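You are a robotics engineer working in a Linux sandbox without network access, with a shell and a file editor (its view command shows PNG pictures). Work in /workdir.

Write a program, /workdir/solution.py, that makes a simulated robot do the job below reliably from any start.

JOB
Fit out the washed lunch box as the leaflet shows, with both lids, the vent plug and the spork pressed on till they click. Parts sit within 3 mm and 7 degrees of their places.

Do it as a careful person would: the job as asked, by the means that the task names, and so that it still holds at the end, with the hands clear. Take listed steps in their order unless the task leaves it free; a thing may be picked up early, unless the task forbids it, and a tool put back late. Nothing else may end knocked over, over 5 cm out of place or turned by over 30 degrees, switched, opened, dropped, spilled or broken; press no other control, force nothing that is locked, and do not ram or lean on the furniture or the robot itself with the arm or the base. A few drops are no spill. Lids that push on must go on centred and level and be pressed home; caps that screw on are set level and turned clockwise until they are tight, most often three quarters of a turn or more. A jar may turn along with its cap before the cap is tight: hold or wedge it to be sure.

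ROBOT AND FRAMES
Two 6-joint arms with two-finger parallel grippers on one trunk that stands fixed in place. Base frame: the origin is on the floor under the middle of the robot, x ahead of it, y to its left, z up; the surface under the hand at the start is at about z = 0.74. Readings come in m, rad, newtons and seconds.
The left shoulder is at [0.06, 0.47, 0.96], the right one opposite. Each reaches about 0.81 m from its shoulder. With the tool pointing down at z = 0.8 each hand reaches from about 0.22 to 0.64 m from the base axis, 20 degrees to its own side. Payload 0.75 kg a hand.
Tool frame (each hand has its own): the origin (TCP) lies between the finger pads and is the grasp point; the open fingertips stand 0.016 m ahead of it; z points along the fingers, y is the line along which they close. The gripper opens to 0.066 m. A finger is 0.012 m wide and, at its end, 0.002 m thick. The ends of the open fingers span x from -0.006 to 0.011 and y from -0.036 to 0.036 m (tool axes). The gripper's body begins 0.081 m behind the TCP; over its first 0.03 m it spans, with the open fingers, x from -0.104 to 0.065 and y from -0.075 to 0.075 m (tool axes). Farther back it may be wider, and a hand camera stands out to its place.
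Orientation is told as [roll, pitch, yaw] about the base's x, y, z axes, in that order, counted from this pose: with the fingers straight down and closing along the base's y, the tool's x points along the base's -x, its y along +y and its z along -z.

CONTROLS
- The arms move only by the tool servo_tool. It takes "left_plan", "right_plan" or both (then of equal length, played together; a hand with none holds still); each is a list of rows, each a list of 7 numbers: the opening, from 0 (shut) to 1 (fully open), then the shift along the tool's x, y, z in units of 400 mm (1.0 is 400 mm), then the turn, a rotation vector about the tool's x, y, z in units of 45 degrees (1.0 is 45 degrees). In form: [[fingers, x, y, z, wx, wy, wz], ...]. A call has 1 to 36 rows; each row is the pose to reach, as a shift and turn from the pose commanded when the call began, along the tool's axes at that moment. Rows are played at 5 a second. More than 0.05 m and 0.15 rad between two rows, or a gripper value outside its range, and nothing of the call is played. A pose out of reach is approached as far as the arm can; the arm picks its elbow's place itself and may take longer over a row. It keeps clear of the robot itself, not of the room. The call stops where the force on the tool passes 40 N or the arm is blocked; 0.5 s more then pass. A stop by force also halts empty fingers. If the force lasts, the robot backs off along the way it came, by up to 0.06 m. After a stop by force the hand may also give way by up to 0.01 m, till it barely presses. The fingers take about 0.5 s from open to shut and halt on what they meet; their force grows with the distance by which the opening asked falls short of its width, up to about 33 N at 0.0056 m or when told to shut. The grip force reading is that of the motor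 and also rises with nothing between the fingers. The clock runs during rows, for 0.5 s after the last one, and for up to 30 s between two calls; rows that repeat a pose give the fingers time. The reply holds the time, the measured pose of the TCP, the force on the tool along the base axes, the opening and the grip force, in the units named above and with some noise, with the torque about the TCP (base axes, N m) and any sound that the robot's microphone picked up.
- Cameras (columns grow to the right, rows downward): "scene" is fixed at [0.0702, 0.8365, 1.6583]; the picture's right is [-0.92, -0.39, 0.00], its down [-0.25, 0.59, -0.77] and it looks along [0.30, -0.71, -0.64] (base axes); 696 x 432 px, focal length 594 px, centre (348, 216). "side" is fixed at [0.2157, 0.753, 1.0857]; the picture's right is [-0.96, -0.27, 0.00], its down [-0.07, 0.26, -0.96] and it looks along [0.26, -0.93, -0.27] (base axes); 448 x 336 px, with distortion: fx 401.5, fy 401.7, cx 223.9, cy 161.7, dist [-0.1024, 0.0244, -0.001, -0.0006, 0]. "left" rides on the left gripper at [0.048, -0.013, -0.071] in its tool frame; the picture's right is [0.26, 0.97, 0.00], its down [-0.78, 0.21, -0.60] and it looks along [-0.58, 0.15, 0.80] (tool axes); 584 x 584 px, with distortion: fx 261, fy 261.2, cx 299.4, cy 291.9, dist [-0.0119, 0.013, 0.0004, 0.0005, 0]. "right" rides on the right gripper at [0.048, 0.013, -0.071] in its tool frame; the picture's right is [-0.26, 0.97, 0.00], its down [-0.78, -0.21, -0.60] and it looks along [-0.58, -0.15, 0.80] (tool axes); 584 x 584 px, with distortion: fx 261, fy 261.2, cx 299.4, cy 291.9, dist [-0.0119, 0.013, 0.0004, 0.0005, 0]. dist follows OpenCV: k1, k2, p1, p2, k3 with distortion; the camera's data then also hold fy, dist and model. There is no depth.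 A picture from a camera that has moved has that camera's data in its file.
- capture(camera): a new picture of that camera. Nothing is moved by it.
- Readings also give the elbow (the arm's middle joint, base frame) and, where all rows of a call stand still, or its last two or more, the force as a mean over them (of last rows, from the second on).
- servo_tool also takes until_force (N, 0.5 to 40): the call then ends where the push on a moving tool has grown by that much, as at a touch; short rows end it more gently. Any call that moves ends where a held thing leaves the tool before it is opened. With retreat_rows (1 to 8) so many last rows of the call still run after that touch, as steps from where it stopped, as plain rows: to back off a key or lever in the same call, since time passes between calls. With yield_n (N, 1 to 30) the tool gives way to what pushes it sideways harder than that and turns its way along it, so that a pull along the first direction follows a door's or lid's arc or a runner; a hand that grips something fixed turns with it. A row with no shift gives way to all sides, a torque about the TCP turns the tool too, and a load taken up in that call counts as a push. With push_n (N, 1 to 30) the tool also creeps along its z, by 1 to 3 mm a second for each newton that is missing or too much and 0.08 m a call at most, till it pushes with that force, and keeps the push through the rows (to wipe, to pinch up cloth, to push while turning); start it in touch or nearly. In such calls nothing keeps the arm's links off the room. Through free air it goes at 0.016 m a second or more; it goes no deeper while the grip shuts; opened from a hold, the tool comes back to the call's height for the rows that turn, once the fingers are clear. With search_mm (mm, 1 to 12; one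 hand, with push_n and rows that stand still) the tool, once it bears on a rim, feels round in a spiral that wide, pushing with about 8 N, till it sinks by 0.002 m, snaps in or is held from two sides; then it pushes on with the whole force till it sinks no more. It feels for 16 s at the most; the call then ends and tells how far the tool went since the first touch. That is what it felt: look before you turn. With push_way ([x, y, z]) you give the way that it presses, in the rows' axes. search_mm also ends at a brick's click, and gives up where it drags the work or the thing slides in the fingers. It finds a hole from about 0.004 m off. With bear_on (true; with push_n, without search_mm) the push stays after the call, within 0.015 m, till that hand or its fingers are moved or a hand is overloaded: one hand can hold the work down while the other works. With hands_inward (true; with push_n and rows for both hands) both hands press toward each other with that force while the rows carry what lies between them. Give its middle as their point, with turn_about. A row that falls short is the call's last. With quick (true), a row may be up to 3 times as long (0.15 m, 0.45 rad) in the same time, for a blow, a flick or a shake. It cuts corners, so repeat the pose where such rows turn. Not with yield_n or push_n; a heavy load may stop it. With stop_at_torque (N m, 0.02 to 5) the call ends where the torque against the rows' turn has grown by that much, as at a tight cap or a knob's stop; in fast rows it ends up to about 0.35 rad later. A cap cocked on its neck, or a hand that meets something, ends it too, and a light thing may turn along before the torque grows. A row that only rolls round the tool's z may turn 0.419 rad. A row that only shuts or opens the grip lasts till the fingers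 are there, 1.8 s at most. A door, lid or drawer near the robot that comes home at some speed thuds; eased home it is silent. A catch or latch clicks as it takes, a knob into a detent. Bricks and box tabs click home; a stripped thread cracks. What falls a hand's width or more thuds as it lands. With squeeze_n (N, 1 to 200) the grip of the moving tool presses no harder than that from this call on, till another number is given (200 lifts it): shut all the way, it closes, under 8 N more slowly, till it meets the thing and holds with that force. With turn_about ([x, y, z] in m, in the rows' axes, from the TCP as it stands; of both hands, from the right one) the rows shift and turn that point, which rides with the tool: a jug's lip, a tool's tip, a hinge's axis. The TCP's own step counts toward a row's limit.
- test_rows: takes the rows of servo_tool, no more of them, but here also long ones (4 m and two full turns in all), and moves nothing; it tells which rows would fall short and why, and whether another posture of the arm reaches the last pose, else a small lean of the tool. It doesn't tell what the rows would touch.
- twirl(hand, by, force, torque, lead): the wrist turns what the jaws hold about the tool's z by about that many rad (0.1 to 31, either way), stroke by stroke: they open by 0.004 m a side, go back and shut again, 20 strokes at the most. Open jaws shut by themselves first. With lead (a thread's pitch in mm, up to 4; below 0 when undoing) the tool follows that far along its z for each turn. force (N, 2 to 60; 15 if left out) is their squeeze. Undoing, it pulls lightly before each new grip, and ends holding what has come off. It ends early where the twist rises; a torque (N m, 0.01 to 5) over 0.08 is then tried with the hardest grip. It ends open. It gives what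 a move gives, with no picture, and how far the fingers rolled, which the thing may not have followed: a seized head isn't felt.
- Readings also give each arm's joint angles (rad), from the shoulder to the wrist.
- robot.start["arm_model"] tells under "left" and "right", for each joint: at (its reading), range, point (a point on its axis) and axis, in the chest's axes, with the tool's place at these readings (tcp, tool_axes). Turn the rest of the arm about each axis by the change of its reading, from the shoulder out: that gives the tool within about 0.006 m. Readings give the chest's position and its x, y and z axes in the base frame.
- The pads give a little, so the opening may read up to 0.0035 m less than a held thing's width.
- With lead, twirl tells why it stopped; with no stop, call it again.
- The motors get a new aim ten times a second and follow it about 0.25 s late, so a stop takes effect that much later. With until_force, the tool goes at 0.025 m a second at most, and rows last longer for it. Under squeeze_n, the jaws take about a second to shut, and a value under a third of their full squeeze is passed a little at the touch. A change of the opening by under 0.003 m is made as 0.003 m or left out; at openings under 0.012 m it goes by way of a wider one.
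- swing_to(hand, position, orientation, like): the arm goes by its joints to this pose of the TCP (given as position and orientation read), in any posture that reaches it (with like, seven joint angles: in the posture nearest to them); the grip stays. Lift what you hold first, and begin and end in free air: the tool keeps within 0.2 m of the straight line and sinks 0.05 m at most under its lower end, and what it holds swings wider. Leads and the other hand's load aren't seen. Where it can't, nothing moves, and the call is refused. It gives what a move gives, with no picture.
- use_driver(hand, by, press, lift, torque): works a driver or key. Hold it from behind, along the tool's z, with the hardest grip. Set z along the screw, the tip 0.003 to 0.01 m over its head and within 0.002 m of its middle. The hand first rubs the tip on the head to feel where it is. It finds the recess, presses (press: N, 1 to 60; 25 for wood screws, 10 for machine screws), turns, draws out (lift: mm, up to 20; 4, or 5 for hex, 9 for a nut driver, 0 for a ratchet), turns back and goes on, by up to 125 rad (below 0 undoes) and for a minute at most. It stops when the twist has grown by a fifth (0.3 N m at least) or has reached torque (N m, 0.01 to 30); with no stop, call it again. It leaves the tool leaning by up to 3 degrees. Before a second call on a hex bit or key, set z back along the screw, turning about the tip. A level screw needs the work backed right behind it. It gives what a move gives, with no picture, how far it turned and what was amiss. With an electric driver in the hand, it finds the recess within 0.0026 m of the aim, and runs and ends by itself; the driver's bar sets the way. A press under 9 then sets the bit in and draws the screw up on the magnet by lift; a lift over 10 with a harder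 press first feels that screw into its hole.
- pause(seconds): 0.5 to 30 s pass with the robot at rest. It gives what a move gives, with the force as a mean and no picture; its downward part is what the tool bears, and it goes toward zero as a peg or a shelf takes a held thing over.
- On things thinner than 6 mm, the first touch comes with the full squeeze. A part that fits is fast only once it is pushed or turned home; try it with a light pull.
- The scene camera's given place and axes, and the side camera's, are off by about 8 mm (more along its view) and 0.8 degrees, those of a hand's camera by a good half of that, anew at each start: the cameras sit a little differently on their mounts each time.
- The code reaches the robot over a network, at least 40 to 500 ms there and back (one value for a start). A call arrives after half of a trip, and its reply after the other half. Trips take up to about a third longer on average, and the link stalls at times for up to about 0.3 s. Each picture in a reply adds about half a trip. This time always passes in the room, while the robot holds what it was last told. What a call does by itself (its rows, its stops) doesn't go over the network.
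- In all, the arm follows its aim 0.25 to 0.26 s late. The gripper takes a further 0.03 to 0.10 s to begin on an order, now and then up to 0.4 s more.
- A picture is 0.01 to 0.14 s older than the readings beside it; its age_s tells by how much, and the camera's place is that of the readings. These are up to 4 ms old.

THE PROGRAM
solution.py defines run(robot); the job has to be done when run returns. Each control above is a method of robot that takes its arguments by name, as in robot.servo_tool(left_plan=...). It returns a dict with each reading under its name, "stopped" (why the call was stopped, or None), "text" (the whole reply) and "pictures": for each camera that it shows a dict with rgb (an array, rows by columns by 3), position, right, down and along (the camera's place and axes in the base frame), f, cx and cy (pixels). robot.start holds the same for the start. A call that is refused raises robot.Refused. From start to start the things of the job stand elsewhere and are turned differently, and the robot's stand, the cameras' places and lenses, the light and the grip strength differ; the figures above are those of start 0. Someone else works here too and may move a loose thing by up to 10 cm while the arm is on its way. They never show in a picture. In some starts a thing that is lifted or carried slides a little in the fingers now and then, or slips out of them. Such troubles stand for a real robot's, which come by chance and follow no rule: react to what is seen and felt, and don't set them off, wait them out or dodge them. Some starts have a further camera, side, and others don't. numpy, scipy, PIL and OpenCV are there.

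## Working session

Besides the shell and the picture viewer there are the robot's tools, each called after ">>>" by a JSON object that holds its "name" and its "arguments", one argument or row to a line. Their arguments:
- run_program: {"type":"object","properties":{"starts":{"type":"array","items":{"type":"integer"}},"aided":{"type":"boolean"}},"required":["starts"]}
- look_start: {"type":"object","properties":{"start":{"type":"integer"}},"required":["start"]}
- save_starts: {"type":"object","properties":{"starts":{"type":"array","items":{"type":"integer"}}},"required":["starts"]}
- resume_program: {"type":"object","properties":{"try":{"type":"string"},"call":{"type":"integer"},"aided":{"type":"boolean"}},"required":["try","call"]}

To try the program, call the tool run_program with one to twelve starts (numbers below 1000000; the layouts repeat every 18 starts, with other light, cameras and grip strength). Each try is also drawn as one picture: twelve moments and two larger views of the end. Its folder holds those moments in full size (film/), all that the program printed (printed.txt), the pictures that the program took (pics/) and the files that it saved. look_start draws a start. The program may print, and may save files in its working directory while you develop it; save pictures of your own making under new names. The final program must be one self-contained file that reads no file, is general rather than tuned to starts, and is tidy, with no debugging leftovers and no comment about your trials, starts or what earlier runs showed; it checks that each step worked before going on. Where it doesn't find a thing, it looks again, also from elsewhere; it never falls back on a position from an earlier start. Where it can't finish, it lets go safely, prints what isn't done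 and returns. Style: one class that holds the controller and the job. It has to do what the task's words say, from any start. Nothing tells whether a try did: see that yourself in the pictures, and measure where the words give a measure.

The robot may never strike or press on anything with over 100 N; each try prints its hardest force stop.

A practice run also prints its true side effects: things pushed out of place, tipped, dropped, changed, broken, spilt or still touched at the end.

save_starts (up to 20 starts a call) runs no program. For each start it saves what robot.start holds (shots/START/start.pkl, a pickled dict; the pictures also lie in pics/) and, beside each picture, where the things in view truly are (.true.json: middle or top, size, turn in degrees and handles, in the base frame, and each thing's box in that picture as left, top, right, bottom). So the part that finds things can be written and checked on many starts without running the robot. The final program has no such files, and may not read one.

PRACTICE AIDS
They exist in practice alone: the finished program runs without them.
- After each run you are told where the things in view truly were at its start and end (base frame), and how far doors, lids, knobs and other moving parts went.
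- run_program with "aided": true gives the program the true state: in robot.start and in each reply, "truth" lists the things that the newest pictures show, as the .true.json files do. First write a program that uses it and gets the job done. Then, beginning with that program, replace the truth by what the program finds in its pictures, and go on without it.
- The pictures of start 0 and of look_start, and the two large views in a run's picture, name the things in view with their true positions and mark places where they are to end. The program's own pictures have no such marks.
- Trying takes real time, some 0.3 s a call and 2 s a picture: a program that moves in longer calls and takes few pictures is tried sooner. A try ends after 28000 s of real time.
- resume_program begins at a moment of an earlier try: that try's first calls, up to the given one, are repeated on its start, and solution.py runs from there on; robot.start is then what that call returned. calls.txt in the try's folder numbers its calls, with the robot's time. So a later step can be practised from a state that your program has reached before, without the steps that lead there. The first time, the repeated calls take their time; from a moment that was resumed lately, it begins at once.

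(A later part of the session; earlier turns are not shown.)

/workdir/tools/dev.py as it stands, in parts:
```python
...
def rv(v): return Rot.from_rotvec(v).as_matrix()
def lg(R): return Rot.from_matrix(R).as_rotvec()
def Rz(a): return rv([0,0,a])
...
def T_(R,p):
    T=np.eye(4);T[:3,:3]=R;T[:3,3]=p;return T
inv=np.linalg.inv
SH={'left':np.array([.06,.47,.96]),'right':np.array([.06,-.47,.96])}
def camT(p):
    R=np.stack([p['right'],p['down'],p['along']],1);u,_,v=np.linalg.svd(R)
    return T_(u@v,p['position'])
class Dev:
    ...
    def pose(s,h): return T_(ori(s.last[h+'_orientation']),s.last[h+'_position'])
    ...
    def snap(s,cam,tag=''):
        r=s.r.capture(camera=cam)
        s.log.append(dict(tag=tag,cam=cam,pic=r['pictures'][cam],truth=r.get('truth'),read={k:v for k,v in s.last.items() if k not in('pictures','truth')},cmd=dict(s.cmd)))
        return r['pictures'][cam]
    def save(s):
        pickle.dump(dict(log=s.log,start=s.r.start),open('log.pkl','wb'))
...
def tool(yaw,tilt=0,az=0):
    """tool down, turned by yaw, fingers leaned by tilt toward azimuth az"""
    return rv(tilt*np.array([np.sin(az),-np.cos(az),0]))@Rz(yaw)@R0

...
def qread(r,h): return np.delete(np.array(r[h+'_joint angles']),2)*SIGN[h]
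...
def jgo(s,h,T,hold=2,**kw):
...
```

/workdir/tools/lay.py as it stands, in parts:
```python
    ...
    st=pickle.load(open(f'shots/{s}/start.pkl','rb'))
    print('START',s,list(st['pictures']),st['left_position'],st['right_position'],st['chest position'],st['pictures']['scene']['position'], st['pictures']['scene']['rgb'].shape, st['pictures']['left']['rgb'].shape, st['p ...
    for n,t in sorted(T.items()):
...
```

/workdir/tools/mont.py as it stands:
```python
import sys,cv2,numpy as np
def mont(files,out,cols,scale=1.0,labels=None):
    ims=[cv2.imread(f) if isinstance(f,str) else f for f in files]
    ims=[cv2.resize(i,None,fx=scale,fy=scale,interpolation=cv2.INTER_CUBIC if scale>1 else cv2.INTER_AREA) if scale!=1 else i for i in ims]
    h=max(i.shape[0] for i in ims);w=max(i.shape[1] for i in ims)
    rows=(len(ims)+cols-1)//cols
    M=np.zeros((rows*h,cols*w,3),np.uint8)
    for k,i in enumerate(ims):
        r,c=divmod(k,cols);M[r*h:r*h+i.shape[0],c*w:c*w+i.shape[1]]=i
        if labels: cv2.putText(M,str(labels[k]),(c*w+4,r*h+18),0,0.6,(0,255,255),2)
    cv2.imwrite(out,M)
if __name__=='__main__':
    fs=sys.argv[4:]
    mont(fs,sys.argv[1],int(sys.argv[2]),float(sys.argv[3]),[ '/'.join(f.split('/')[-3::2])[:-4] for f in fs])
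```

```bash
cd /workdir; cat > solution.py <<'E'
import sys; sys.path.insert(0,'/workdir/tools')
from dev import *
def run(robot):
    d=Dev(robot)
    def orbit(h,name,dist,yaws,z=None,tilts=(0,),zmin=.825,up=-.45):
        for yw in yaws:
          for tl in tilts:
            c=np.array(tr[name]['centre'])
            if z: c[2]=z
            az=np.arctan2(*(c-SH[h])[1::-1])
            R=tool(az+np.radians(yw),np.radians(tl),az+np.radians(yw))
            M=d.mount[h]
            ray=R@M[:3,:3]@np.array([0,up,1]);ray/=np.linalg.norm(ray)
            p=c-ray*dist-R@M[:3,3]
            if p[2]<zmin:p[2]=zmin
            T=T_(R,p)
            r=d.jgo(h,T)
            if r is None: continue
            print(h,name,yw,tl,np.round(p,3),np.round((d.pose(h)[:3,3]-p)*1000,1),np.round(np.degrees(lg(R.T@d.pose(h)[:3,:3])),1))
            d.snap(h,name)
            tr.update({t['name']:t for t in d.log[-1]['truth']})
    tr={t['name']:t for t in robot.start['truth']}
    d.jgo('left',T_(tool(0),[.35,.4,.95]))
    d.snap('scene')
    orbit('right','lunch box',.21,(-150,-100,-50,0,50,100,150),z=.76,tilts=(0,20),zmin=.84)
    orbit('right','vent plug',.12,(100,0,-100),tilts=(0,25),zmin=.79)
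    d.jgo('right',T_(tool(0),[.35,-.4,.95]))
    orbit('left','peg rack',.16,(-150,-100,-50,0,50,100,150),z=.77,tilts=(0,25),zmin=.84)
    orbit('left','ice pack',.15,(100,0,-100),tilts=(0,25),zmin=.83)
    orbit('left','dressing pot lid',.12,(-100,0,100),tilts=(0,25),zmin=.8)
    d.jgo('left',T_(tool(0),[.35,.3,.9]))
    orbit('left','dressing pot',.14,(100,0,-100),tilts=(0,25),zmin=.82)
    d.save()
E
```

```text
(no output)
```

>>> {"name": "run_program", "arguments": {
  "starts": [12],
  "aided": true
}}

```text
start 12: the program ran to its end; ended at 124 s after 90 calls; force stops 0; side effects: none; picture: runs/005_start12/film.png
truly, at the start (base frame, m): lunch box middle [0.422, -0.107, 0.77], turned 175.0 degrees; dressing pot middle [0.558, 0.024, 0.76], turned 113.0 degrees; long divider middle [0.456, 0.06, 0.774], turned -90.0 degrees; short divider middle [0.415, 0.059, 0.774], turned -90.0 degrees; ice pack middle [0.475, 0.194, 0.751], turned -23.0 degrees; dressing pot lid middle [0.336, 0.211, 0.746], turned -113.0 degrees; lunch box lid middle [0.627, -0.385, 0.757], turned 146.0 degrees; vent plug middle [0.308, -0.269, 0.75], turned -108.0 degrees; spork middle [0.414, -0.262, 0.757], turned -67.0 degrees; peg rack middle [0.437, 0.06, 0.755], turned -90.0 degrees; spork rest middle [0.412, -0.257, 0.746], turned -67.0 degrees; leaflet middle [0.785, -0.013, 0.873], turned -99.0 degrees
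truly, at the end (base frame, m): lunch box middle [0.422, -0.107, 0.77], turned 175.0 degrees; dressing pot middle [0.558, 0.024, 0.76], turned 113.0 degrees; long divider middle [0.456, 0.06, 0.774], turned -90.0 degrees; short divider middle [0.415, 0.059, 0.774], turned -90.0 degrees; ice pack middle [0.475, 0.194, 0.751], turned -23.0 degrees; dressing pot lid middle [0.336, 0.211, 0.746], turned -113.0 degrees; lunch box lid middle [0.627, -0.385, 0.757], turned 146.0 degrees; vent plug middle [0.308, -0.269, 0.75], turned -108.0 degrees; spork middle [0.414, -0.262, 0.757], turned -67.0 degrees; peg rack middle [0.437, 0.06, 0.755], turned -90.0 degrees; leaflet middle [0.785, -0.013, 0.873], turned -99.0 degrees; spork rest middle [0.412, -0.257, 0.746], turned -67.0 degrees
8 -0.108  0.895] [ 1.2 -0.2 -8.8] [-0.5 -1.1  0.4]
unreachable
right vent plug 100 0 [ 0.294 -0.25   0.797] [ 1.3  0.1 -2.4] [-0.3  0.1  0.3]
right vent plug 100 25 [ 0.311 -0.265  0.802] [-0.4  0.4  1.6] [ 0.1  0.2 -0.1]
right vent plug 0 0 [ 0.329 -0.259  0.797] [ 0.3 -0.6 -3.2] [-0.   0.7  0. ]
right vent plug 0 25 [ 0.312 -0.273  0.802] [ 1.2  2.  -1. ] [-0.1  0.4 -0.3]
right vent plug -100 0 [ 0.314 -0.291  0.797] [-0.1  0.7  1.1] [-0.4 -0.   0.2]
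right vent plug -100 25 [ 0.304 -0.272  0.802] [ 0.8 -1.   1. ] [-0.1  0.1  0.3]
left peg rack -150 0 [0.421 0.062 0.856] [-0.   0.7  2.1] [-0.3  0.1 -0.3]
unreachable
left peg rack -100 0 [0.426 0.049 0.856] [0.6 0.4 2.3] [-0.3 -0.1  0.1]
left peg rack -100 25 [0.457 0.069 0.854] [1.4 0.7 2.7] [-0.2 -0.1  0. ]
left peg rack -50 0 [0.438 0.044 0.856] [ -1.7   0.3 -12.4] [1.2 0.6 0.1]
left peg rack -50 25 [0.443 0.082 0.854] [-1.6 -0.  -9.4] [ 1.1  0.3 -0.6]
left peg rack 0 0 [0.45  0.051 0.856] [0.  0.  2.4] [ 0.2 -0.3 -0.1]
left peg rack 0 25 [0.424 0.079 0.854] [-2.2 -1.2 -7.7] [0.4 1.  0.2]
left peg rack 50 0 [0.452 0.064 0.856] [-2.5 -1.6  2.5] [0.1 0.1 0.3]
left peg rack 50 25 [0.415 0.062 0.854] [-1.4  0.5 -8.6] [-0.8  0.8  0.1]
left peg rack 100 0 [0.444 0.074 0.856] [-1.  -0.4  2.4] [0.1 0.  0.5]
left peg rack 100 25 [0.421 0.044 0.854] [-1.4 -2.   2.7] [0.2 0.3 0.1]
left peg rack 150 0 [0.431 0.074 0.856] [-1.2 -0.1 -9.5] [-0.5 -0.7  0.2]
unreachable
left ice pack 100 0 [0.479 0.211 0.83 ] [-1.6 -0.8 -9.3] [-1.   0.5 -0.1]
left ice pack 100 25 [0.465 0.181 0.83 ] [-1.9 -1.8  2.9] [0.1 0.7 0.2]
left ice pack 0 0 [0.492 0.187 0.83 ] [ -3.5  -2.  -10.2] [ 0.5  1.2 -0.1]
left ice pack 0 25 [0.463 0.206 0.83 ] [-2.4 -2.5 -6.3] [ 0.7  1.  -0. ]
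left ice pack -100 0 [0.466 0.179 0.83 ] [-0.7 -0.1  2.2] [-0.1 -0.5 -0.4]
left ice pack -100 25 [0.489 0.203 0.83 ] [-1.1 -0.1  1.5] [-0.4 -0.2  0.1]
left dressing pot lid -100 0 [0.32  0.193 0.8  ] [-0.2 -0.6 -3.9] [ 0.1 -0.4 -0.2]
left dressing pot lid -100 25 [0.338 0.206 0.8  ] [-0.9 -0.5  3. ] [-0.5 -0.1  0.5]
left dressing pot lid 0 0 [0.357 0.199 0.8  ] [-0.9 -0.3 -3.9] [ 0.7  0.6 -0.2]
left dressing pot lid 0 25 [0.341 0.214 0.8  ] [-0.7 -2.3 -1.8] [0.5 0.4 0.2]
left dressing pot lid 100 0 [0.345 0.234 0.8  ] [-2.2 -1.7  2.7] [0.4 0.4 0.3]
left dressing pot lid 100 25 [0.333 0.215 0.8  ] [-0.1  0.4  2.2] [ 0.2  0.4 -0.3]
unreachable
unreachable
unreachable
left dressing pot 0 25 [0.553 0.034 0.828] [-2.  -1.9  2.6] [ 0.3  0.1 -0.2]
unreachable
unreachable
```

```bash
cd /workdir; cat > tools/showlog.py <<'E'
import sys,pickle,cv2
sys.path.insert(0,'/workdir/tools')
from mont import mont
import glob
run=glob.glob('/workdir/runs/%03d_*'%int(sys.argv[1]))[0]
L=pickle.load(open(run+'/log.pkl','rb'))['log']
if len(sys.argv)==2:
    for i,e in enumerate(L):print(i,e['cam'],e['tag'],end='; ')
    sys.exit()
idx=eval(sys.argv[2])
cols=int(sys.argv[3]) if len(sys.argv)>3 else 3
sc=float(sys.argv[4]) if len(sys.argv)>4 else 1
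crop=eval(sys.argv[5]) if len(sys.argv)>5 else (0,0,1000,1000)
mont([L[i]['pic']['rgb'][crop[1]:crop[3],crop[0]:crop[2],::-1].copy() for i in idx],'/workdir/view/a.png',cols,sc,[f"{i} {L[i]['tag']}" for i in idx])
E
python3 tools/showlog.py 5; python3 tools/showlog.py 5 'range(19,31)' 4 1.3 '(130,20,470,330)'
```

```text
0 scene ; 1 right lunch box; 2 right lunch box; 3 right lunch box; 4 right lunch box; 5 right lunch box; 6 right lunch box; 7 right lunch box; 8 right lunch box; 9 right lunch box; 10 right lunch box; 11 right lunch box; 12 right lunch box; 13 right vent plug; 14 right vent plug; 15 right vent plug; 16 right vent plug; 17 right vent plug; 18 right vent plug; 19 left peg rack; 20 left peg rack; 21 left peg rack; 22 left peg rack; 23 left peg rack; 24 left peg rack; 25 left peg rack; 26 left peg rack; 27 left peg rack; 28 left peg rack; 29 left peg rack; 30 left peg rack; 31 left ice pack; 32 left ice pack; 33 left ice pack; 34 left ice pack; 35 left ice pack; 36 left ice pack; 37 left dressing pot lid; 38 left dressing pot lid; 39 left dressing pot lid; 40 left dressing pot lid; 41 left dressing pot lid; 42 left dressing pot lid; 43 left dressing pot; 
```

View /workdir/view/a.png

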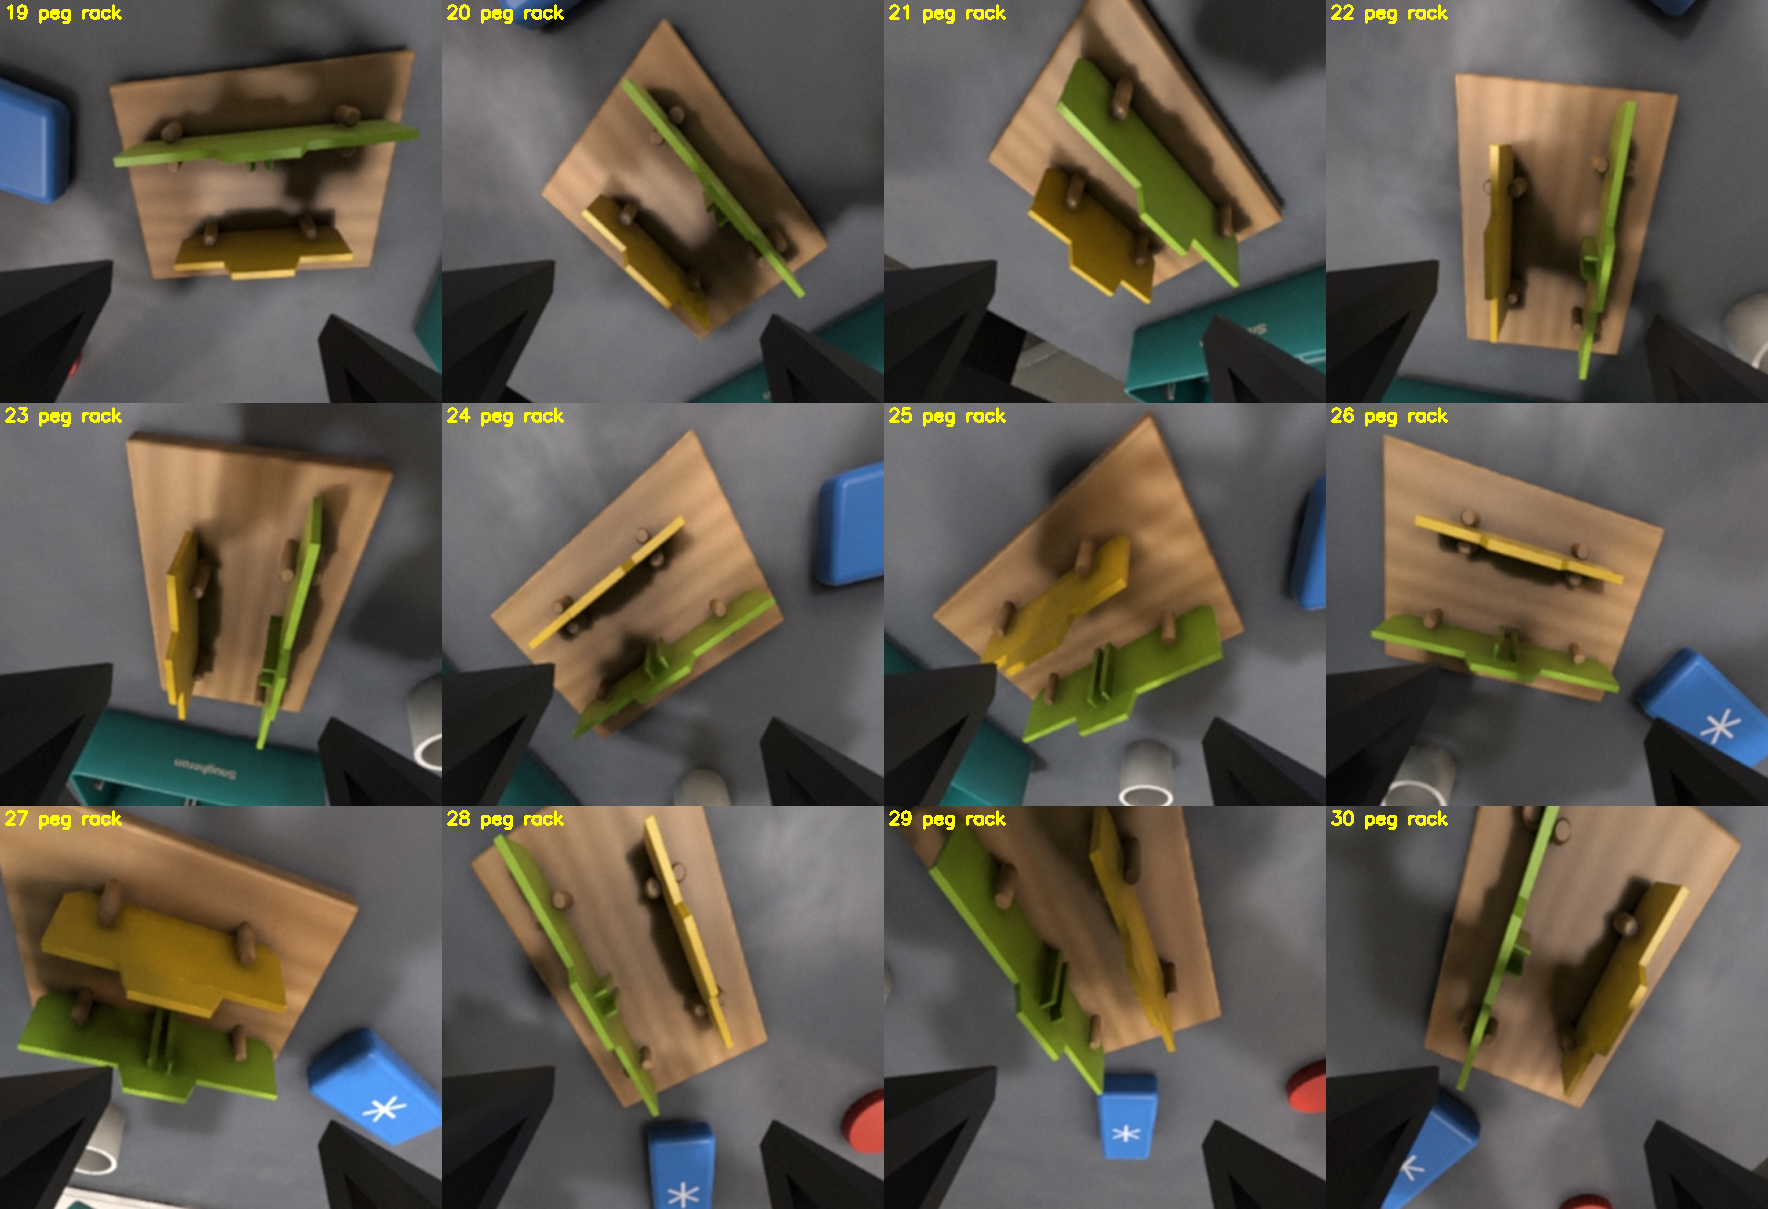

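```bash
cd /workdir; python3 tools/showlog.py 5 'range(1,13)' 4 1.1 '(70,0,520,340)'; cp view/a.png view/b.png; python3 tools/showlog.py 5 '[13,14,16,31,32,34,37,38,40,42,43]' 4 1.6 '(180,60,420,280)'
```

```text
(no output)
```

View /workdir/view/b.png

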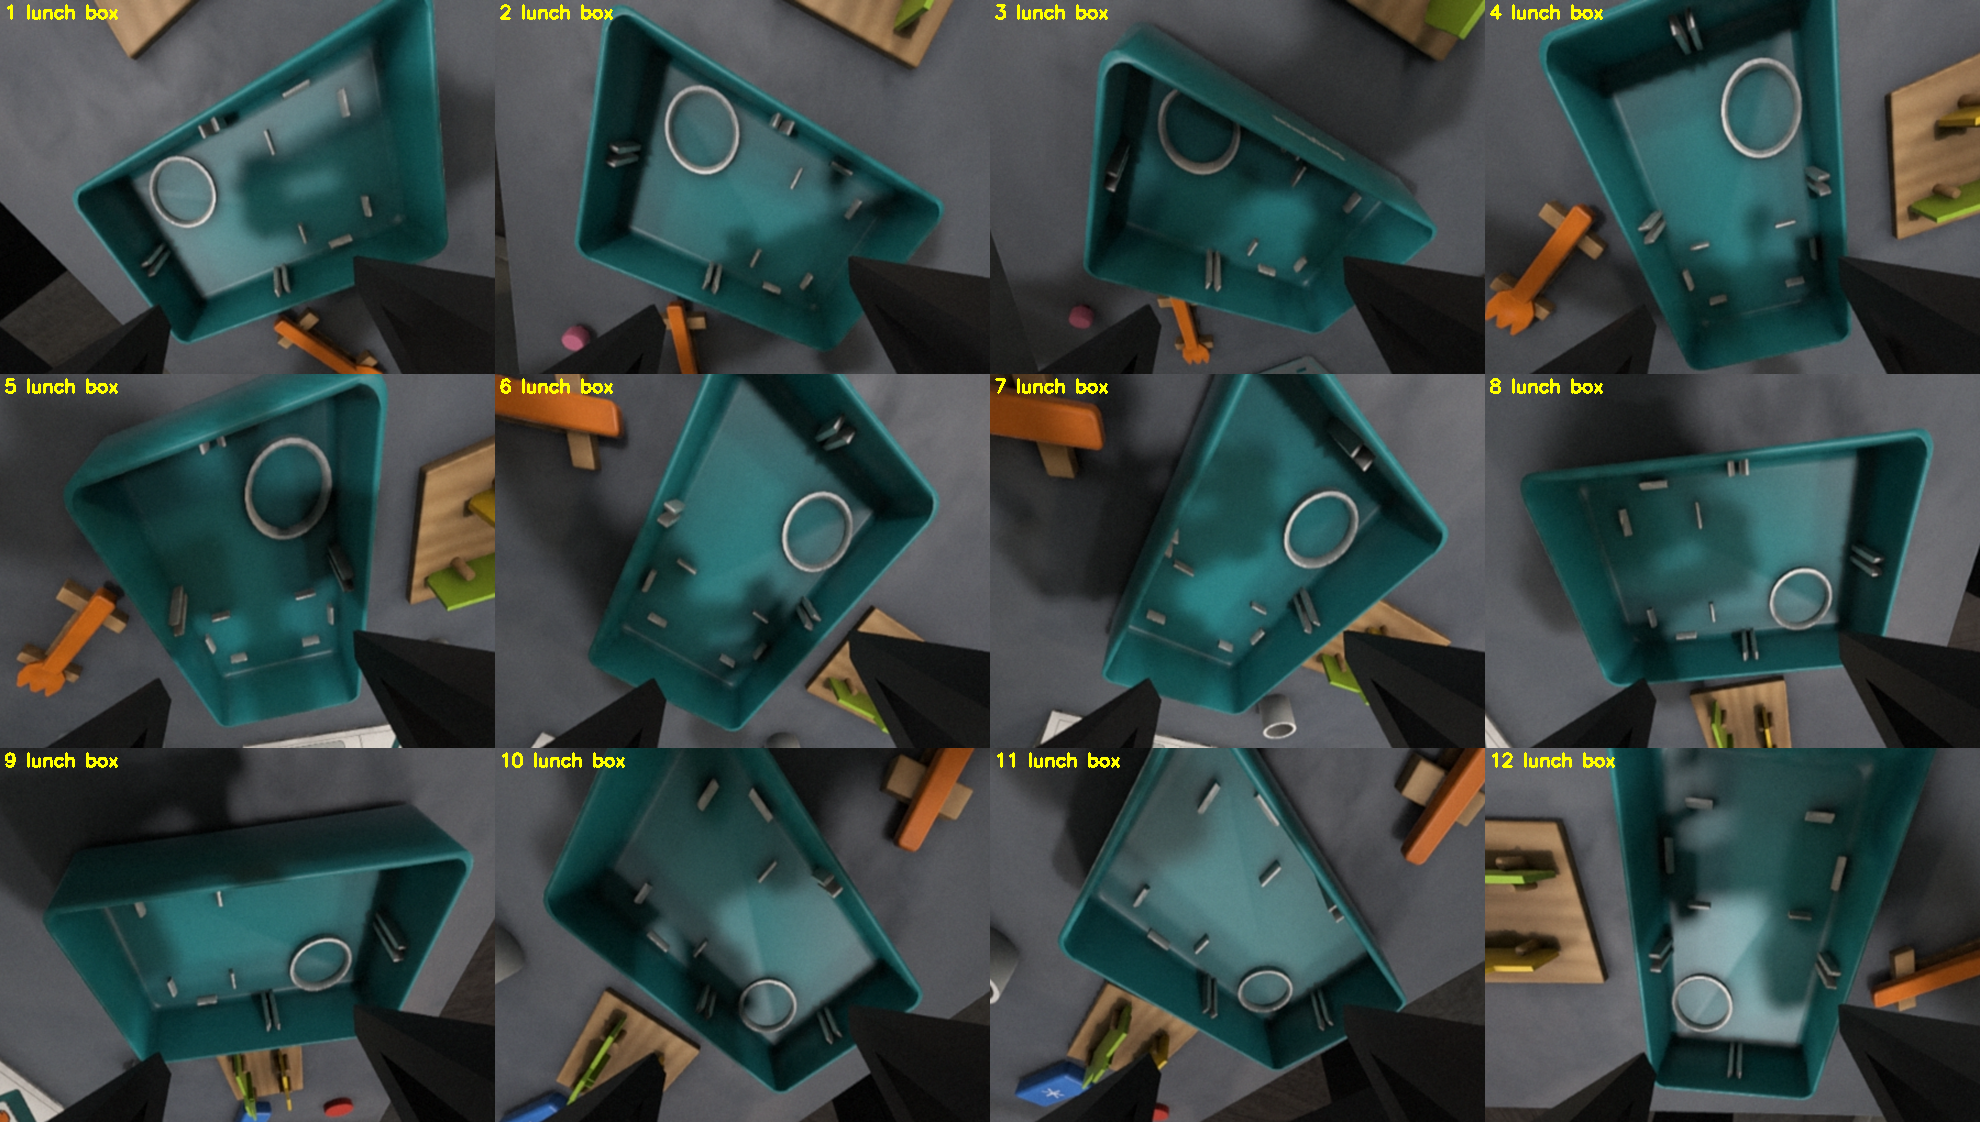

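View /workdir/view/a.png

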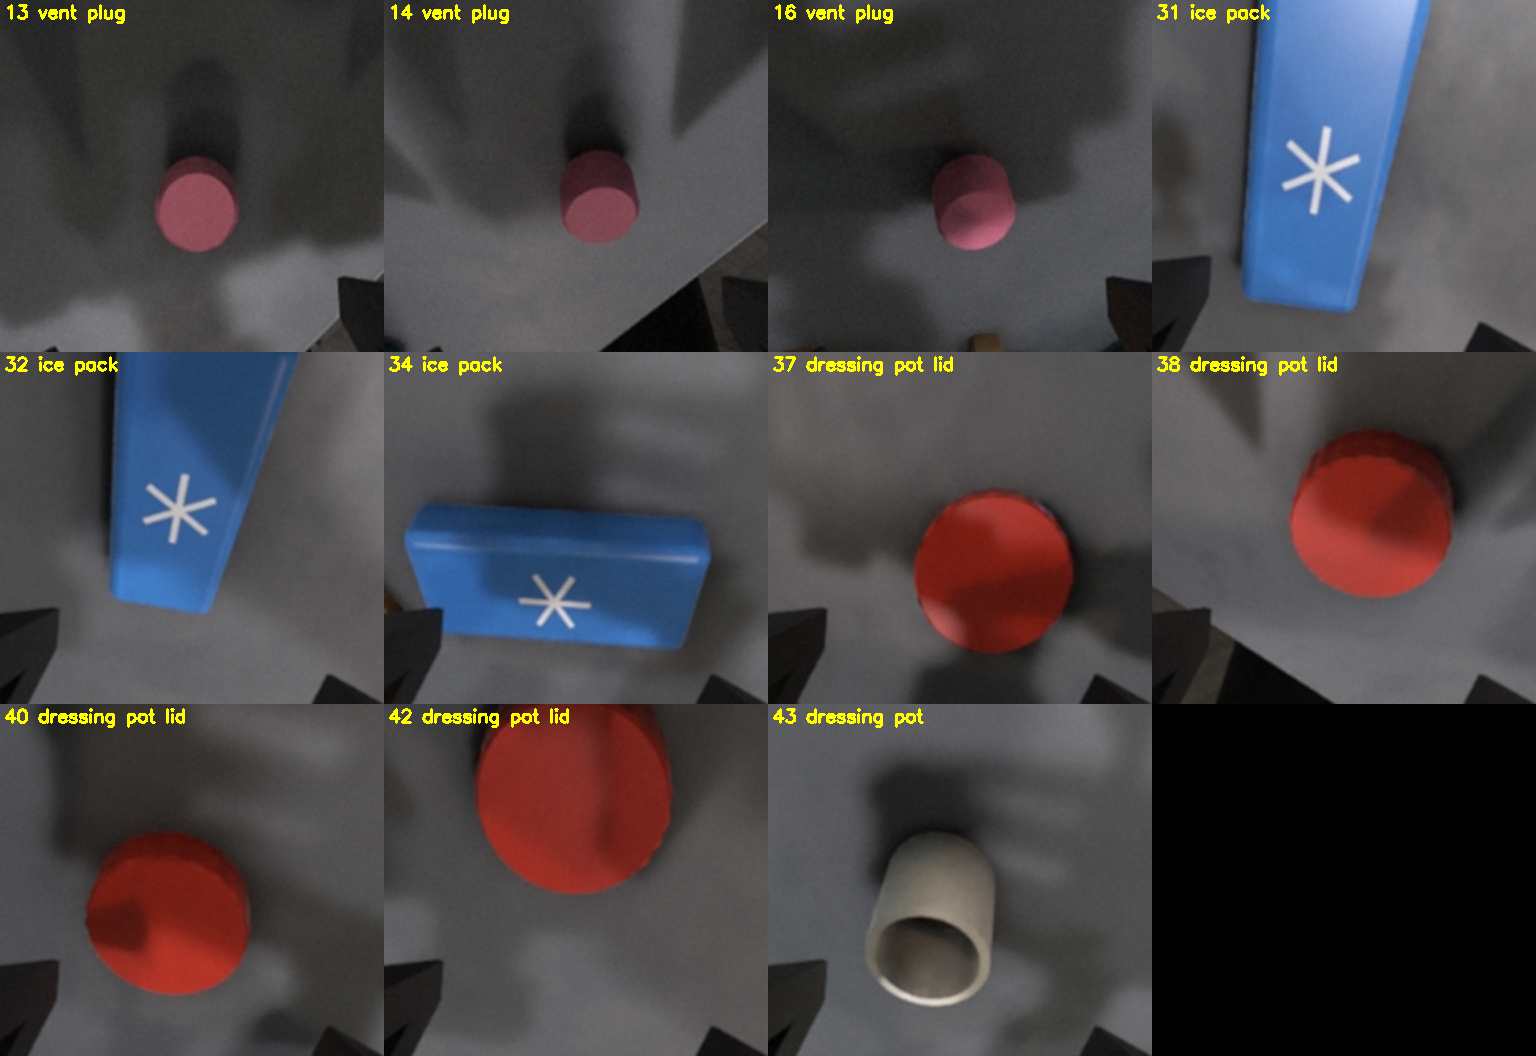

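```bash
cd /workdir; cat > tools/vis.py <<'E'
import sys; sys.path.insert(0,'/workdir/tools')
from dev import *
import cv2,glob
from mont import mont
from scipy.optimize import least_squares
np.set_printoptions(precision=4,suppress=True,linewidth=200)
def load(n): return pickle.load(open(glob.glob('/workdir/runs/%03d_*'%n)[0]+'/log.pkl','rb'))
def ap(T,P): return P@T[:3,:3].T+T[:3,3]
def proj(p,Pc):
    z=np.maximum(Pc[...,2],1e-3);x=Pc[...,0]/z;y=Pc[...,1]/z
    k1,k2,p1,p2,k3=p.get('dist',np.zeros(5));r=np.minimum(x*x+y*y,4);g=1+r*(k1+r*(k2+r*k3))
    return np.stack([p['f']*(x*g+2*p1*x*y+p2*(r+2*x*x))+p['cx']-.5,p.get('fy',p['f'])*(y*g+p1*(r+2*y*y)+2*p2*x*y)+p['cy']-.5],-1)
def samp(img,uv):
    uv=uv.astype(np.float32)
    return cv2.remap(img,uv[...,0],uv[...,1],cv2.INTER_LINEAR,borderMode=cv2.BORDER_REPLICATE)
def rrect(a,b,r,z,n=5):
    o=[]
    for k,(sx,sy) in enumerate(((1,1),(-1,1),(-1,-1),(1,-1))):
        t=np.pi/2*(k+np.linspace(0,1,n))
        o.append(np.c_[sx*(a-r)+r*np.cos(t),sy*(b-r)+r*np.sin(t),np.full(n,z)])
    return np.vstack(o)
def circ(r,z,c=(0,0),n=48):
    t=np.arange(n)*2*np.pi/n
    return np.c_[c[0]+r*np.cos(t),c[1]+r*np.sin(t),np.full(n,z)]
def hull_edges(P,T):
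    """silhouette segments (a,b) of convex point set; inside lies to the left in the image"""
    Q=ap(T,P);uv=(Q[:,:2]/np.maximum(Q[:,2:],1e-3)*1000).astype(np.float32)
    i=cv2.convexHull(uv,returnPoints=False)[:,0]
    return i,np.roll(i,-1)
def delta(x): return T_(rv(x[3:6]),x[:3])
def thing(e,n):
    t=next((t for t in e['truth'] if t['name']==n),None)
    return t and T_(Rz(np.radians(t['yaw'])),[*t['centre'][:2],t['foot_top_z'][0]])
def search(F,uv,n,R):
    t=np.arange(-R-1,R+1.01,.5)
    pr=samp(F,uv[:,None]+n[:,None]*t[None,:,None])
    g=pr[:,:-4]-pr[:,4:];tt=t[2:-2]
    k=np.argmax(g*np.exp(-.5*(tt/R)**2),1);k=np.clip(k,1,len(tt)-2);i=np.arange(len(k))
    a,b,c=g[i,k-1],g[i,k],g[i,k+1]
    return tt[k]+.5*np.clip(.5*(a-c)/np.minimum(a-2*b+c,-1e-6),-1,1),b
def draw(p,segs,sc=2,crop=None,gain=1):
    im=cv2.resize(np.clip(p['rgb'][...,::-1]*float(gain),0,255).astype(np.uint8),None,fx=sc,fy=sc,interpolation=cv2.INTER_CUBIC)
    for uv,col,closed in segs:
        q=np.round(((uv+.5)*sc-.5)*16).astype(np.int32)
        if closed is None:
            for x in q: cv2.circle(im,tuple(int(v) for v in x),16,col,-1,cv2.LINE_AA,4)
        else: cv2.polylines(im,[q],closed,col,1,cv2.LINE_AA,4)
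    if crop: im=im[int(crop[1]*sc):int(crop[3]*sc),int(crop[0]*sc):int(crop[2]*sc)]
    return im
E
cat > tools/t1.py <<'E'
from vis import *
L=load(5)['log'][1:13]
ims=[]
for e in L:
    p=e['pic'];T=inv(camT(p))@thing(e,'lunch box')
    ims.append(draw(p,[(proj(p,ap(T,rrect(.093,.059,.01,z))),(0,255,255),True) for z in(0,.06)],1,(40,0,540,360)))
mont(ims,'/workdir/view/a.png',4)
E
python3 tools/t1.py
```

```text
(no output)
```

View /workdir/view/a.png

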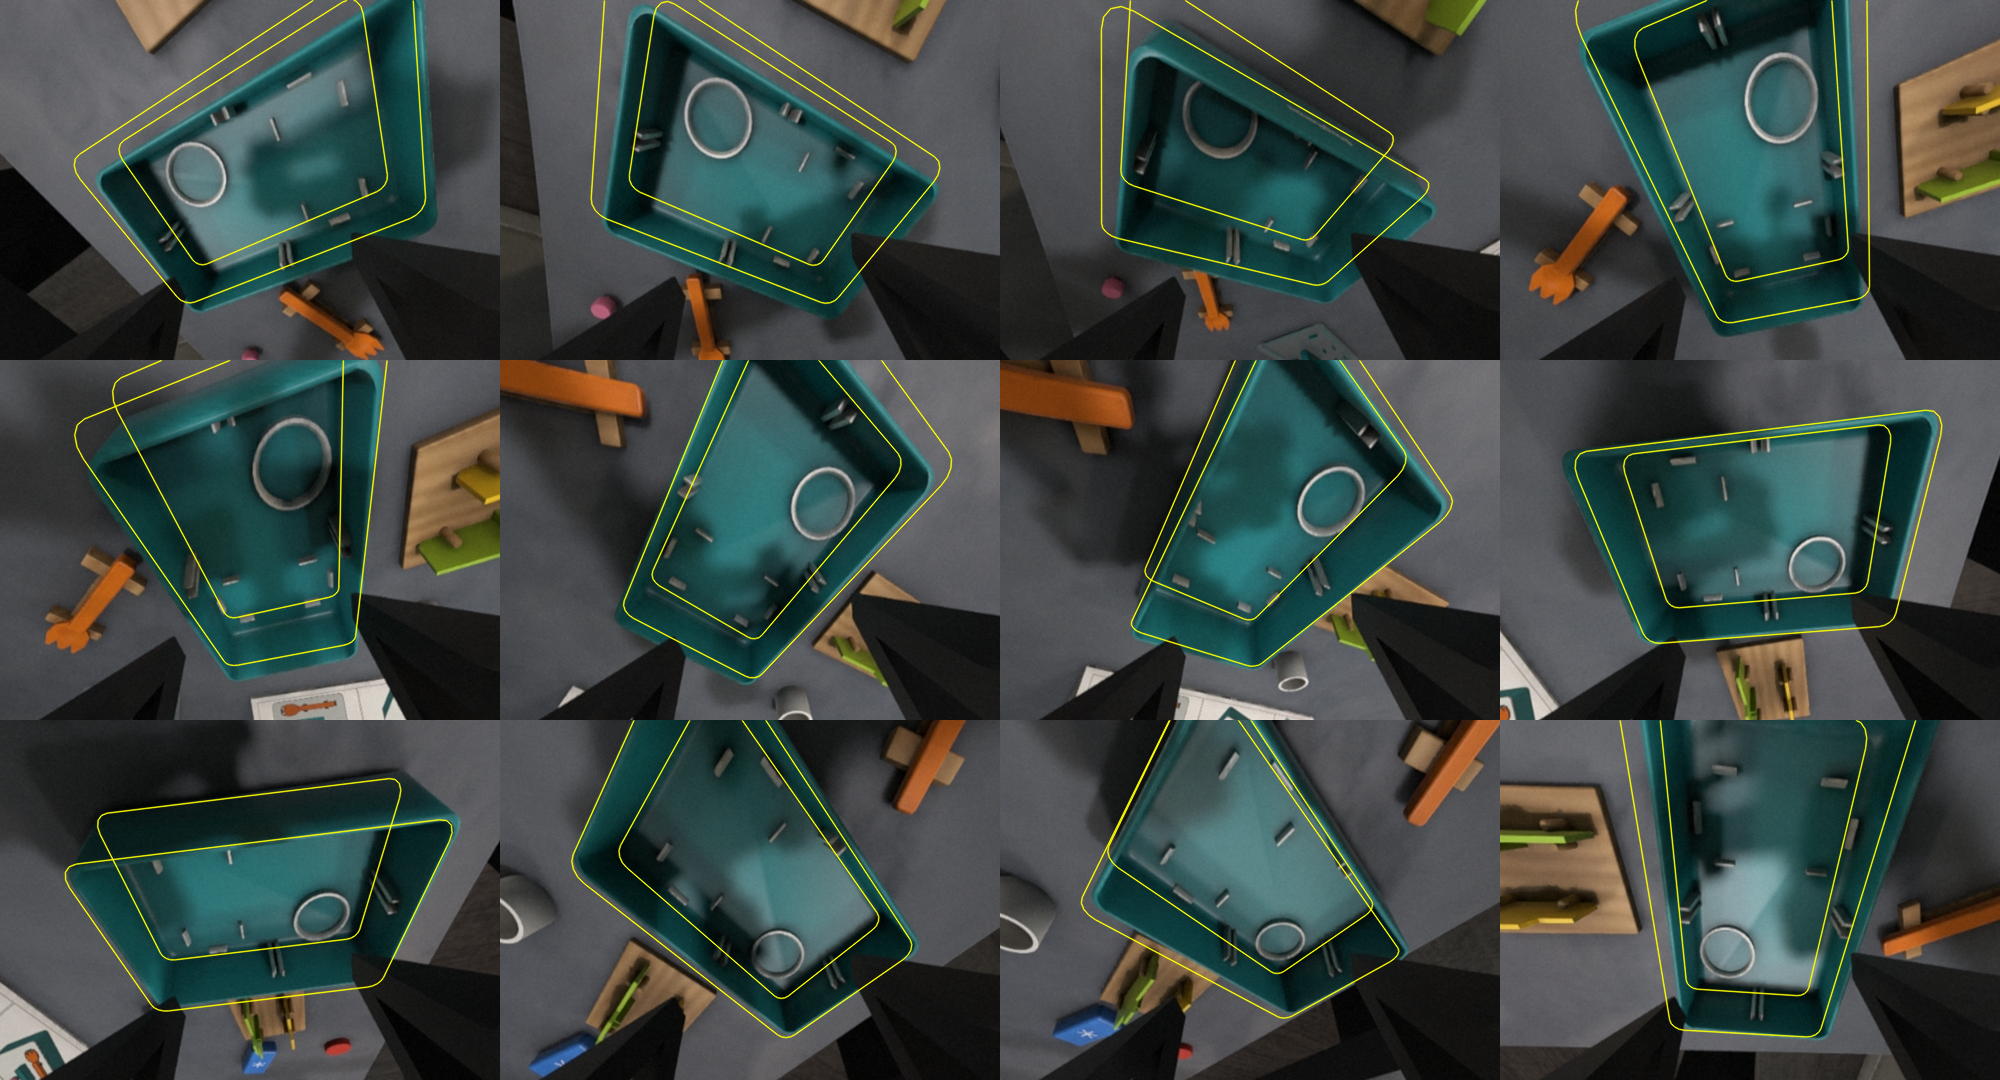

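```bash
cd /workdir; cat > tools/bundle.py <<'E'
from vis import *
def feat(p,w,blur=.7):
    im=p['rgb'].astype(np.float32)
    g=im.reshape(-1,3)[::7];s=g.max(1)-g.min(1);g=g[(s<.25*g.max(1))&(g.min(1)>45)&(g.max(1)<230)]
    wb=np.median(g/g.mean(1,keepdims=True),0)
    return cv2.GaussianBlur((im/wb)@np.array(w,np.float32),(0,0),blur).astype(np.float32)
def segsamples(p,P,T,i,j,step=4):
    """returns index pairs, fractions"""
    a,b=ap(T,P[i]),ap(T,P[j]);ok=(a[:,2]>.01)&(b[:,2]>.01);i,j,a,b=i[ok],j[ok],a[ok],b[ok]
    n=np.clip(np.round(np.linalg.norm(proj(p,a)-proj(p,b),axis=1)/step),1,200).astype(int)
    k=np.repeat(np.arange(len(i)),n);s=(np.arange(n.sum())-np.repeat(np.cumsum(n)-n,n)+.5)/n[k]
    return i[k],j[k],s
def point(P,i,j,s): return P[i]+(P[j]-P[i])*s[:,None]
def match(v,P,T,i,j,fname,R,thr,vis=None,sign=1,step=4):
    p=v['pic'];i,j,s=segsamples(p,P,T,i,j,step)
    if len(i)==0:return None
    X=point(P,i,j,s);uv=proj(p,ap(T,X));t=proj(p,ap(T,X+(P[j]-P[i])*.01))-uv
    t/=np.linalg.norm(t,axis=1,keepdims=True)+1e-12;n=np.c_[t[:,1],-t[:,0]]
    ok=(uv>4).all(1)&(uv<np.array(p['rgb'].shape[1::-1])-5).all(1)
    if vis is not None: ok&=vis(X,inv(T)[:3,3])
    if 'fing' in v: ok&=samp(v['fing'],uv[None])[0]==0
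    if not ok.any():return None
    i,j,s,uv,n=i[ok],j[ok],s[ok],uv[ok],n[ok]
    d,g=search(v[fname]*sign,uv,n,R);ok=g>thr
    return i[ok],j[ok],s[ok],(uv+n*d[:,None])[ok],n[ok]
def bundle(views,shape,edges,par,free,Rs=(25,12,6,3,3),fixpose=False,verbose=True,prior=None):
    for it,R in enumerate(Rs):
        fr=free if R<=6 else []
        S=shape(par);M=[]
        for v in views:
            m=[]
            for name,i,j,fname,thr,vis,sign in edges(S,v['T'],R,par):
                r=match(v,S[name],v['T'],np.asarray(i),np.asarray(j),fname,R,thr,vis,sign)
                if r is not None and len(r[0]):m.append((name,)+r)
            M.append(m);v['M']=m
        def res(S,v,T): return np.concatenate([((proj(v['pic'],ap(T,point(S[nm],i,j,s)))-uv)*n).sum(1) for nm,i,j,s,uv,n in v['M']] or [np.zeros(0)])
        for gn in range(6):
            nv=0 if fixpose else 6*len(views);H=np.eye(nv+len(fr))*1e2;g=np.zeros(nv+len(fr));S=shape(par);allr=[]
            Sd=[shape({**par,k:par[k]+1e-5}) for k in fr]
            for a,v in enumerate(views):
                r=res(S,v,v['T']);allr.append(r)
                J=[] if fixpose else [(res(S,v,v['T']@delta(np.eye(6)[k]*1e-5))-r)/1e-5 for k in range(6)]
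                J=np.array(J+[(res(s,v,v['T'])-r)/1e-5 for s in Sd]).T
                w=1/(1+(r/max(.4,R/6))**2)**(1 if gn<3 else 2);idx=np.r_[np.arange(6*a,6*a+6) if nv else [],nv+np.arange(len(fr))].astype(int)
                if len(idx)==0: continue
                H[np.ix_(idx,idx)]+=J.T@(J*w[:,None]);g[idx]+=J.T@(w*r)
            if len(g)==0:break
            x=-np.linalg.solve(H,g)
            if nv:
                for a,v in enumerate(views):v['T']=v['T']@delta(x[6*a:6*a+6])
            for k,d in zip(fr,x[nv:]):par[k]+=d
        if verbose:print(R,'med',np.round(np.median(np.abs(np.concatenate(allr))),3),{k:round(float(par[k])*1000,2) for k in fr})
    return par
def fingers(views,cam):
    m=np.max([v['pic']['rgb'].max(2) for v in views if v['cam']==cam],0)
    return cv2.dilate((cv2.GaussianBlur(m,(0,0),1)<62).astype(np.uint8),np.ones((11,11)))
def inbox(X,c,top=.06,a=.0895,b=.0555):
    s=((top-X[:,2])/(c[2]-X[:,2]))[:,None];q=X+(c-X)*s
    return (abs(q[:,0])<a)&(abs(q[:,1])<b)
def show(views,shape,par,out='a',sc=2,cols=2,crop=None,loops=(),gain=1):
    S=shape(par);ims=[]
    for v in views:
        p=v['pic'];sg=[(m[4],(0,0,255),None) for m in v.get('M',[])]
        sg+=[(proj(p,ap(v['T'],point(S[m[0]],*m[1:4]))),(0,255,255),None) for m in v.get('M',[])]
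        sg+=[(proj(p,ap(v['T'],l)),(255,0,255),True) for l in loops]
        ims.append(draw(p,sg,sc,crop,gain))
    mont(ims,f'/workdir/view/{out}.png',cols)
E
cat > tools/t2.py <<'E'
from bundle import *
V=load(5)['log'][1:13]
fm=fingers(load(5)['log'],'right')
for v in V:
    p=v['pic'];v['T']=inv(camT(p))@thing(v,'lunch box');v['teal']=feat(p,(-1,.5,.5));v['red']=feat(p,(1,0,0));v['fing']=fm
def shape(q):
    return dict(body=np.vstack([rrect(q['a'],q['b'],q['r'],q['h']),rrect(q['a0'],q['b0'],q['r0'],q['z0'])]),
      ro=np.vstack([circ(q['ro'],z,(q['px'],q['py'])) for z in (.003,q['rz'])]),
      ri=circ(q['ri'],q['rz'],(q['px'],q['py'])))
def edges(S,T,R,q):
    o=[('body',*hull_edges(S['body'],T),'teal',4,None,1)]
    if R<=6:
        o.append(('ro',*hull_edges(S['ro'],T),'red',15,inbox,1))
        def near(X,c):
            d=X[:,:2]-[q['px'],q['py']];return inbox(X,c)&(((c[:2]-X[:,:2])*d).sum(1)>0)
        o.append(('ri',*hull_edges(S['ri'],T),'red',15,near,-1))
    return o
par=dict(a=.093,b=.059,r=.01,h=.06,a0=.093,b0=.059,r0=.01,z0=.001,ro=.0235,ri=.02,px=.05,py=-.029,rz=.008)
bundle(V,shape,edges,par,[],Rs=(30,20,12,8))
bundle(V,shape,edges,par,['ro','ri','px','py'],Rs=(6,6,4))
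bundle(V,shape,edges,par,['b','r','a0','b0','r0','z0','ro','ri','px','py','rz'],Rs=(4,3,3,3))
show(V[::3],shape,par,crop=(70,0,520,340))
for v in V:
    C=thing(v,'lunch box')@inv(v['T']);Cr=camT(v['pic'])
    E=C@inv(Cr);t=T_(ori(v['read']['right_orientation']),v['read']['right_position'])
    print('cam shift',(C-Cr)[:3,3]*1000,'rot world',np.degrees(lg(E[:3,:3])),'rot tool',np.degrees(t[:3,:3].T@lg(E[:3,:3])),'tcp',((E@t)-t)[:3,3]*1000, qread(v['read'],'right'))
pickle.dump([v['T'] for v in V],open('/workdir/view/T5.pkl','wb'))
E
python3 tools/t2.py
```

```text
30 med 0.224 {}
20 med 0.153 {}
12 med 0.141 {}
8 med 0.144 {}
6 med 0.214 {'ro': 23.61, 'ri': 20.41, 'px': 49.12, 'py': -29.48}
6 med 0.231 {'ro': 23.63, 'ri': 20.43, 'px': 49.11, 'py': -29.44}
4 med 0.207 {'ro': 23.64, 'ri': 20.4, 'px': 49.07, 'py': -29.45}
4 med 0.143 {'b': 58.99, 'r': 9.76, 'a0': 92.79, 'b0': 58.82, 'r0': 8.62, 'z0': 3.81, 'ro': 23.15, 'ri': 20.89, 'px': 48.9, 'py': -29.01, 'rz': 11.88}
3 med 0.137 {'b': 59.0, 'r': 9.77, 'a0': 92.82, 'b0': 58.97, 'r0': 9.01, 'z0': 4.44, 'ro': 23.19, 'ri': 20.9, 'px': 48.89, 'py': -29.03, 'rz': 11.84}
3 med 0.131 {'b': 59.0, 'r': 9.77, 'a0': 92.85, 'b0': 59.06, 'r0': 9.19, 'z0': 4.68, 'ro': 23.19, 'ri': 20.89, 'px': 48.89, 'py': -29.02, 'rz': 11.82}
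3 med 0.133 {'b': 58.99, 'r': 9.76, 'a0': 92.88, 'b0': 59.1, 'r0': 9.27, 'z0': 4.82, 'ro': 23.19, 'ri': 20.9, 'px': 48.89, 'py': -29.02, 'rz': 11.82}
cam shift [-1.0109  3.3282  0.3038] rot world [2.7738 0.6495 0.1077] rot tool [ 1.3435  2.5122 -0.1067] tcp [-1.7422  6.7308 -1.3827] [ 0.784  0.604  1.236 -0.002  1.304  2.616]
cam shift [-4.2872  2.3358  1.1706] rot world [2.6967 1.1039 0.1376] rot tool [-0.6426  2.8425 -0.1306] tcp [-5.5626  5.7502 -1.228 ] [ 0.782  0.609  1.223 -0.002  1.307  1.742]
cam shift [-3.2808  1.4482 -2.0474] rot world [2.1733 2.5655 0.3486] rot tool [ 0.6692  3.2572 -0.608 ] tcp [-5.2164  3.5786 -5.6588] [ 0.991  0.752  1.028 -0.325  1.497  1.991]
cam shift [-4.9303 -0.711   0.3196] rot world [2.3512 1.3821 0.0881] rot tool [-2.2185  1.5837 -0.1262] tcp [-6.6377  2.3047 -1.425 ] [ 0.782  0.651  1.183 -0.007  1.325  0.871]
cam shift [-3.9767 -1.0996 -1.8075] rot world [ 1.4571  2.2152 -0.2259] rot tool [-1.1311  2.3337  0.5963] tcp [-6.0439 -0.0491 -4.8413] [ 0.977  0.457  1.583 -0.374  0.979  1.25 ]
cam shift [-3.3923 -3.2922 -1.4779] rot world [1.7904 1.3686 0.0703] rot tool [-2.2342 -0.2956 -0.0659] tcp [-5.1113 -1.0343 -1.6548] [ 0.787  0.628  1.187 -0.007  1.326  0.003]
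cam shift [-1.8008 -2.9531 -2.5936] rot world [ 1.4849  0.8534 -0.7097] rot tool [-1.3258 -0.4558  1.213 ] tcp [-2.052  -2.3447 -2.3876] [ 0.787  0.314  1.805  0.     0.689 -0.005]
cam shift [ 0.5663 -3.897  -3.0891] rot world [1.6441 1.1429 0.1249] rot tool [-1.0036 -1.7322 -0.1314] tcp [-0.9389 -1.8735 -1.7918] [ 0.789  0.627  1.19  -0.002  1.33  -0.862]
cam shift [ 1.2887 -2.777  -2.0503] rot world [ 1.6793 -0.1022 -0.7491] rot tool [ 0.4771 -1.6733  0.6032] tcp [ 2.3065 -1.4045  0.0442] [ 0.597  0.454  1.585  0.363  0.977 -1.246]
cam shift [ 2.5566 -2.0558 -3.5408] rot world [1.9828 0.6204 0.084 ] rot tool [ 1.2621 -1.6503 -0.0832] tcp [ 1.7427  0.3096 -1.7959] [ 0.794  0.613  1.216  0.     1.311 -1.735]
cam shift [ 2.7989 -1.5958 -2.7193] rot world [ 2.71   -0.164  -0.1949] rot tool [ 2.2403 -1.4298 -0.5878] tcp [ 3.1174  0.891  -0.3837] [ 0.583  0.754  1.021  0.318  1.499 -1.99 ]
cam shift [ 3.694   1.1491 -2.1094] rot world [2.3822 0.7209 0.0555] rot tool [ 2.4856 -0.0918 -0.1035] tcp [ 2.8211  3.9787 -1.4033] [ 0.789  0.632  1.213  0.002  1.316 -2.611]
```

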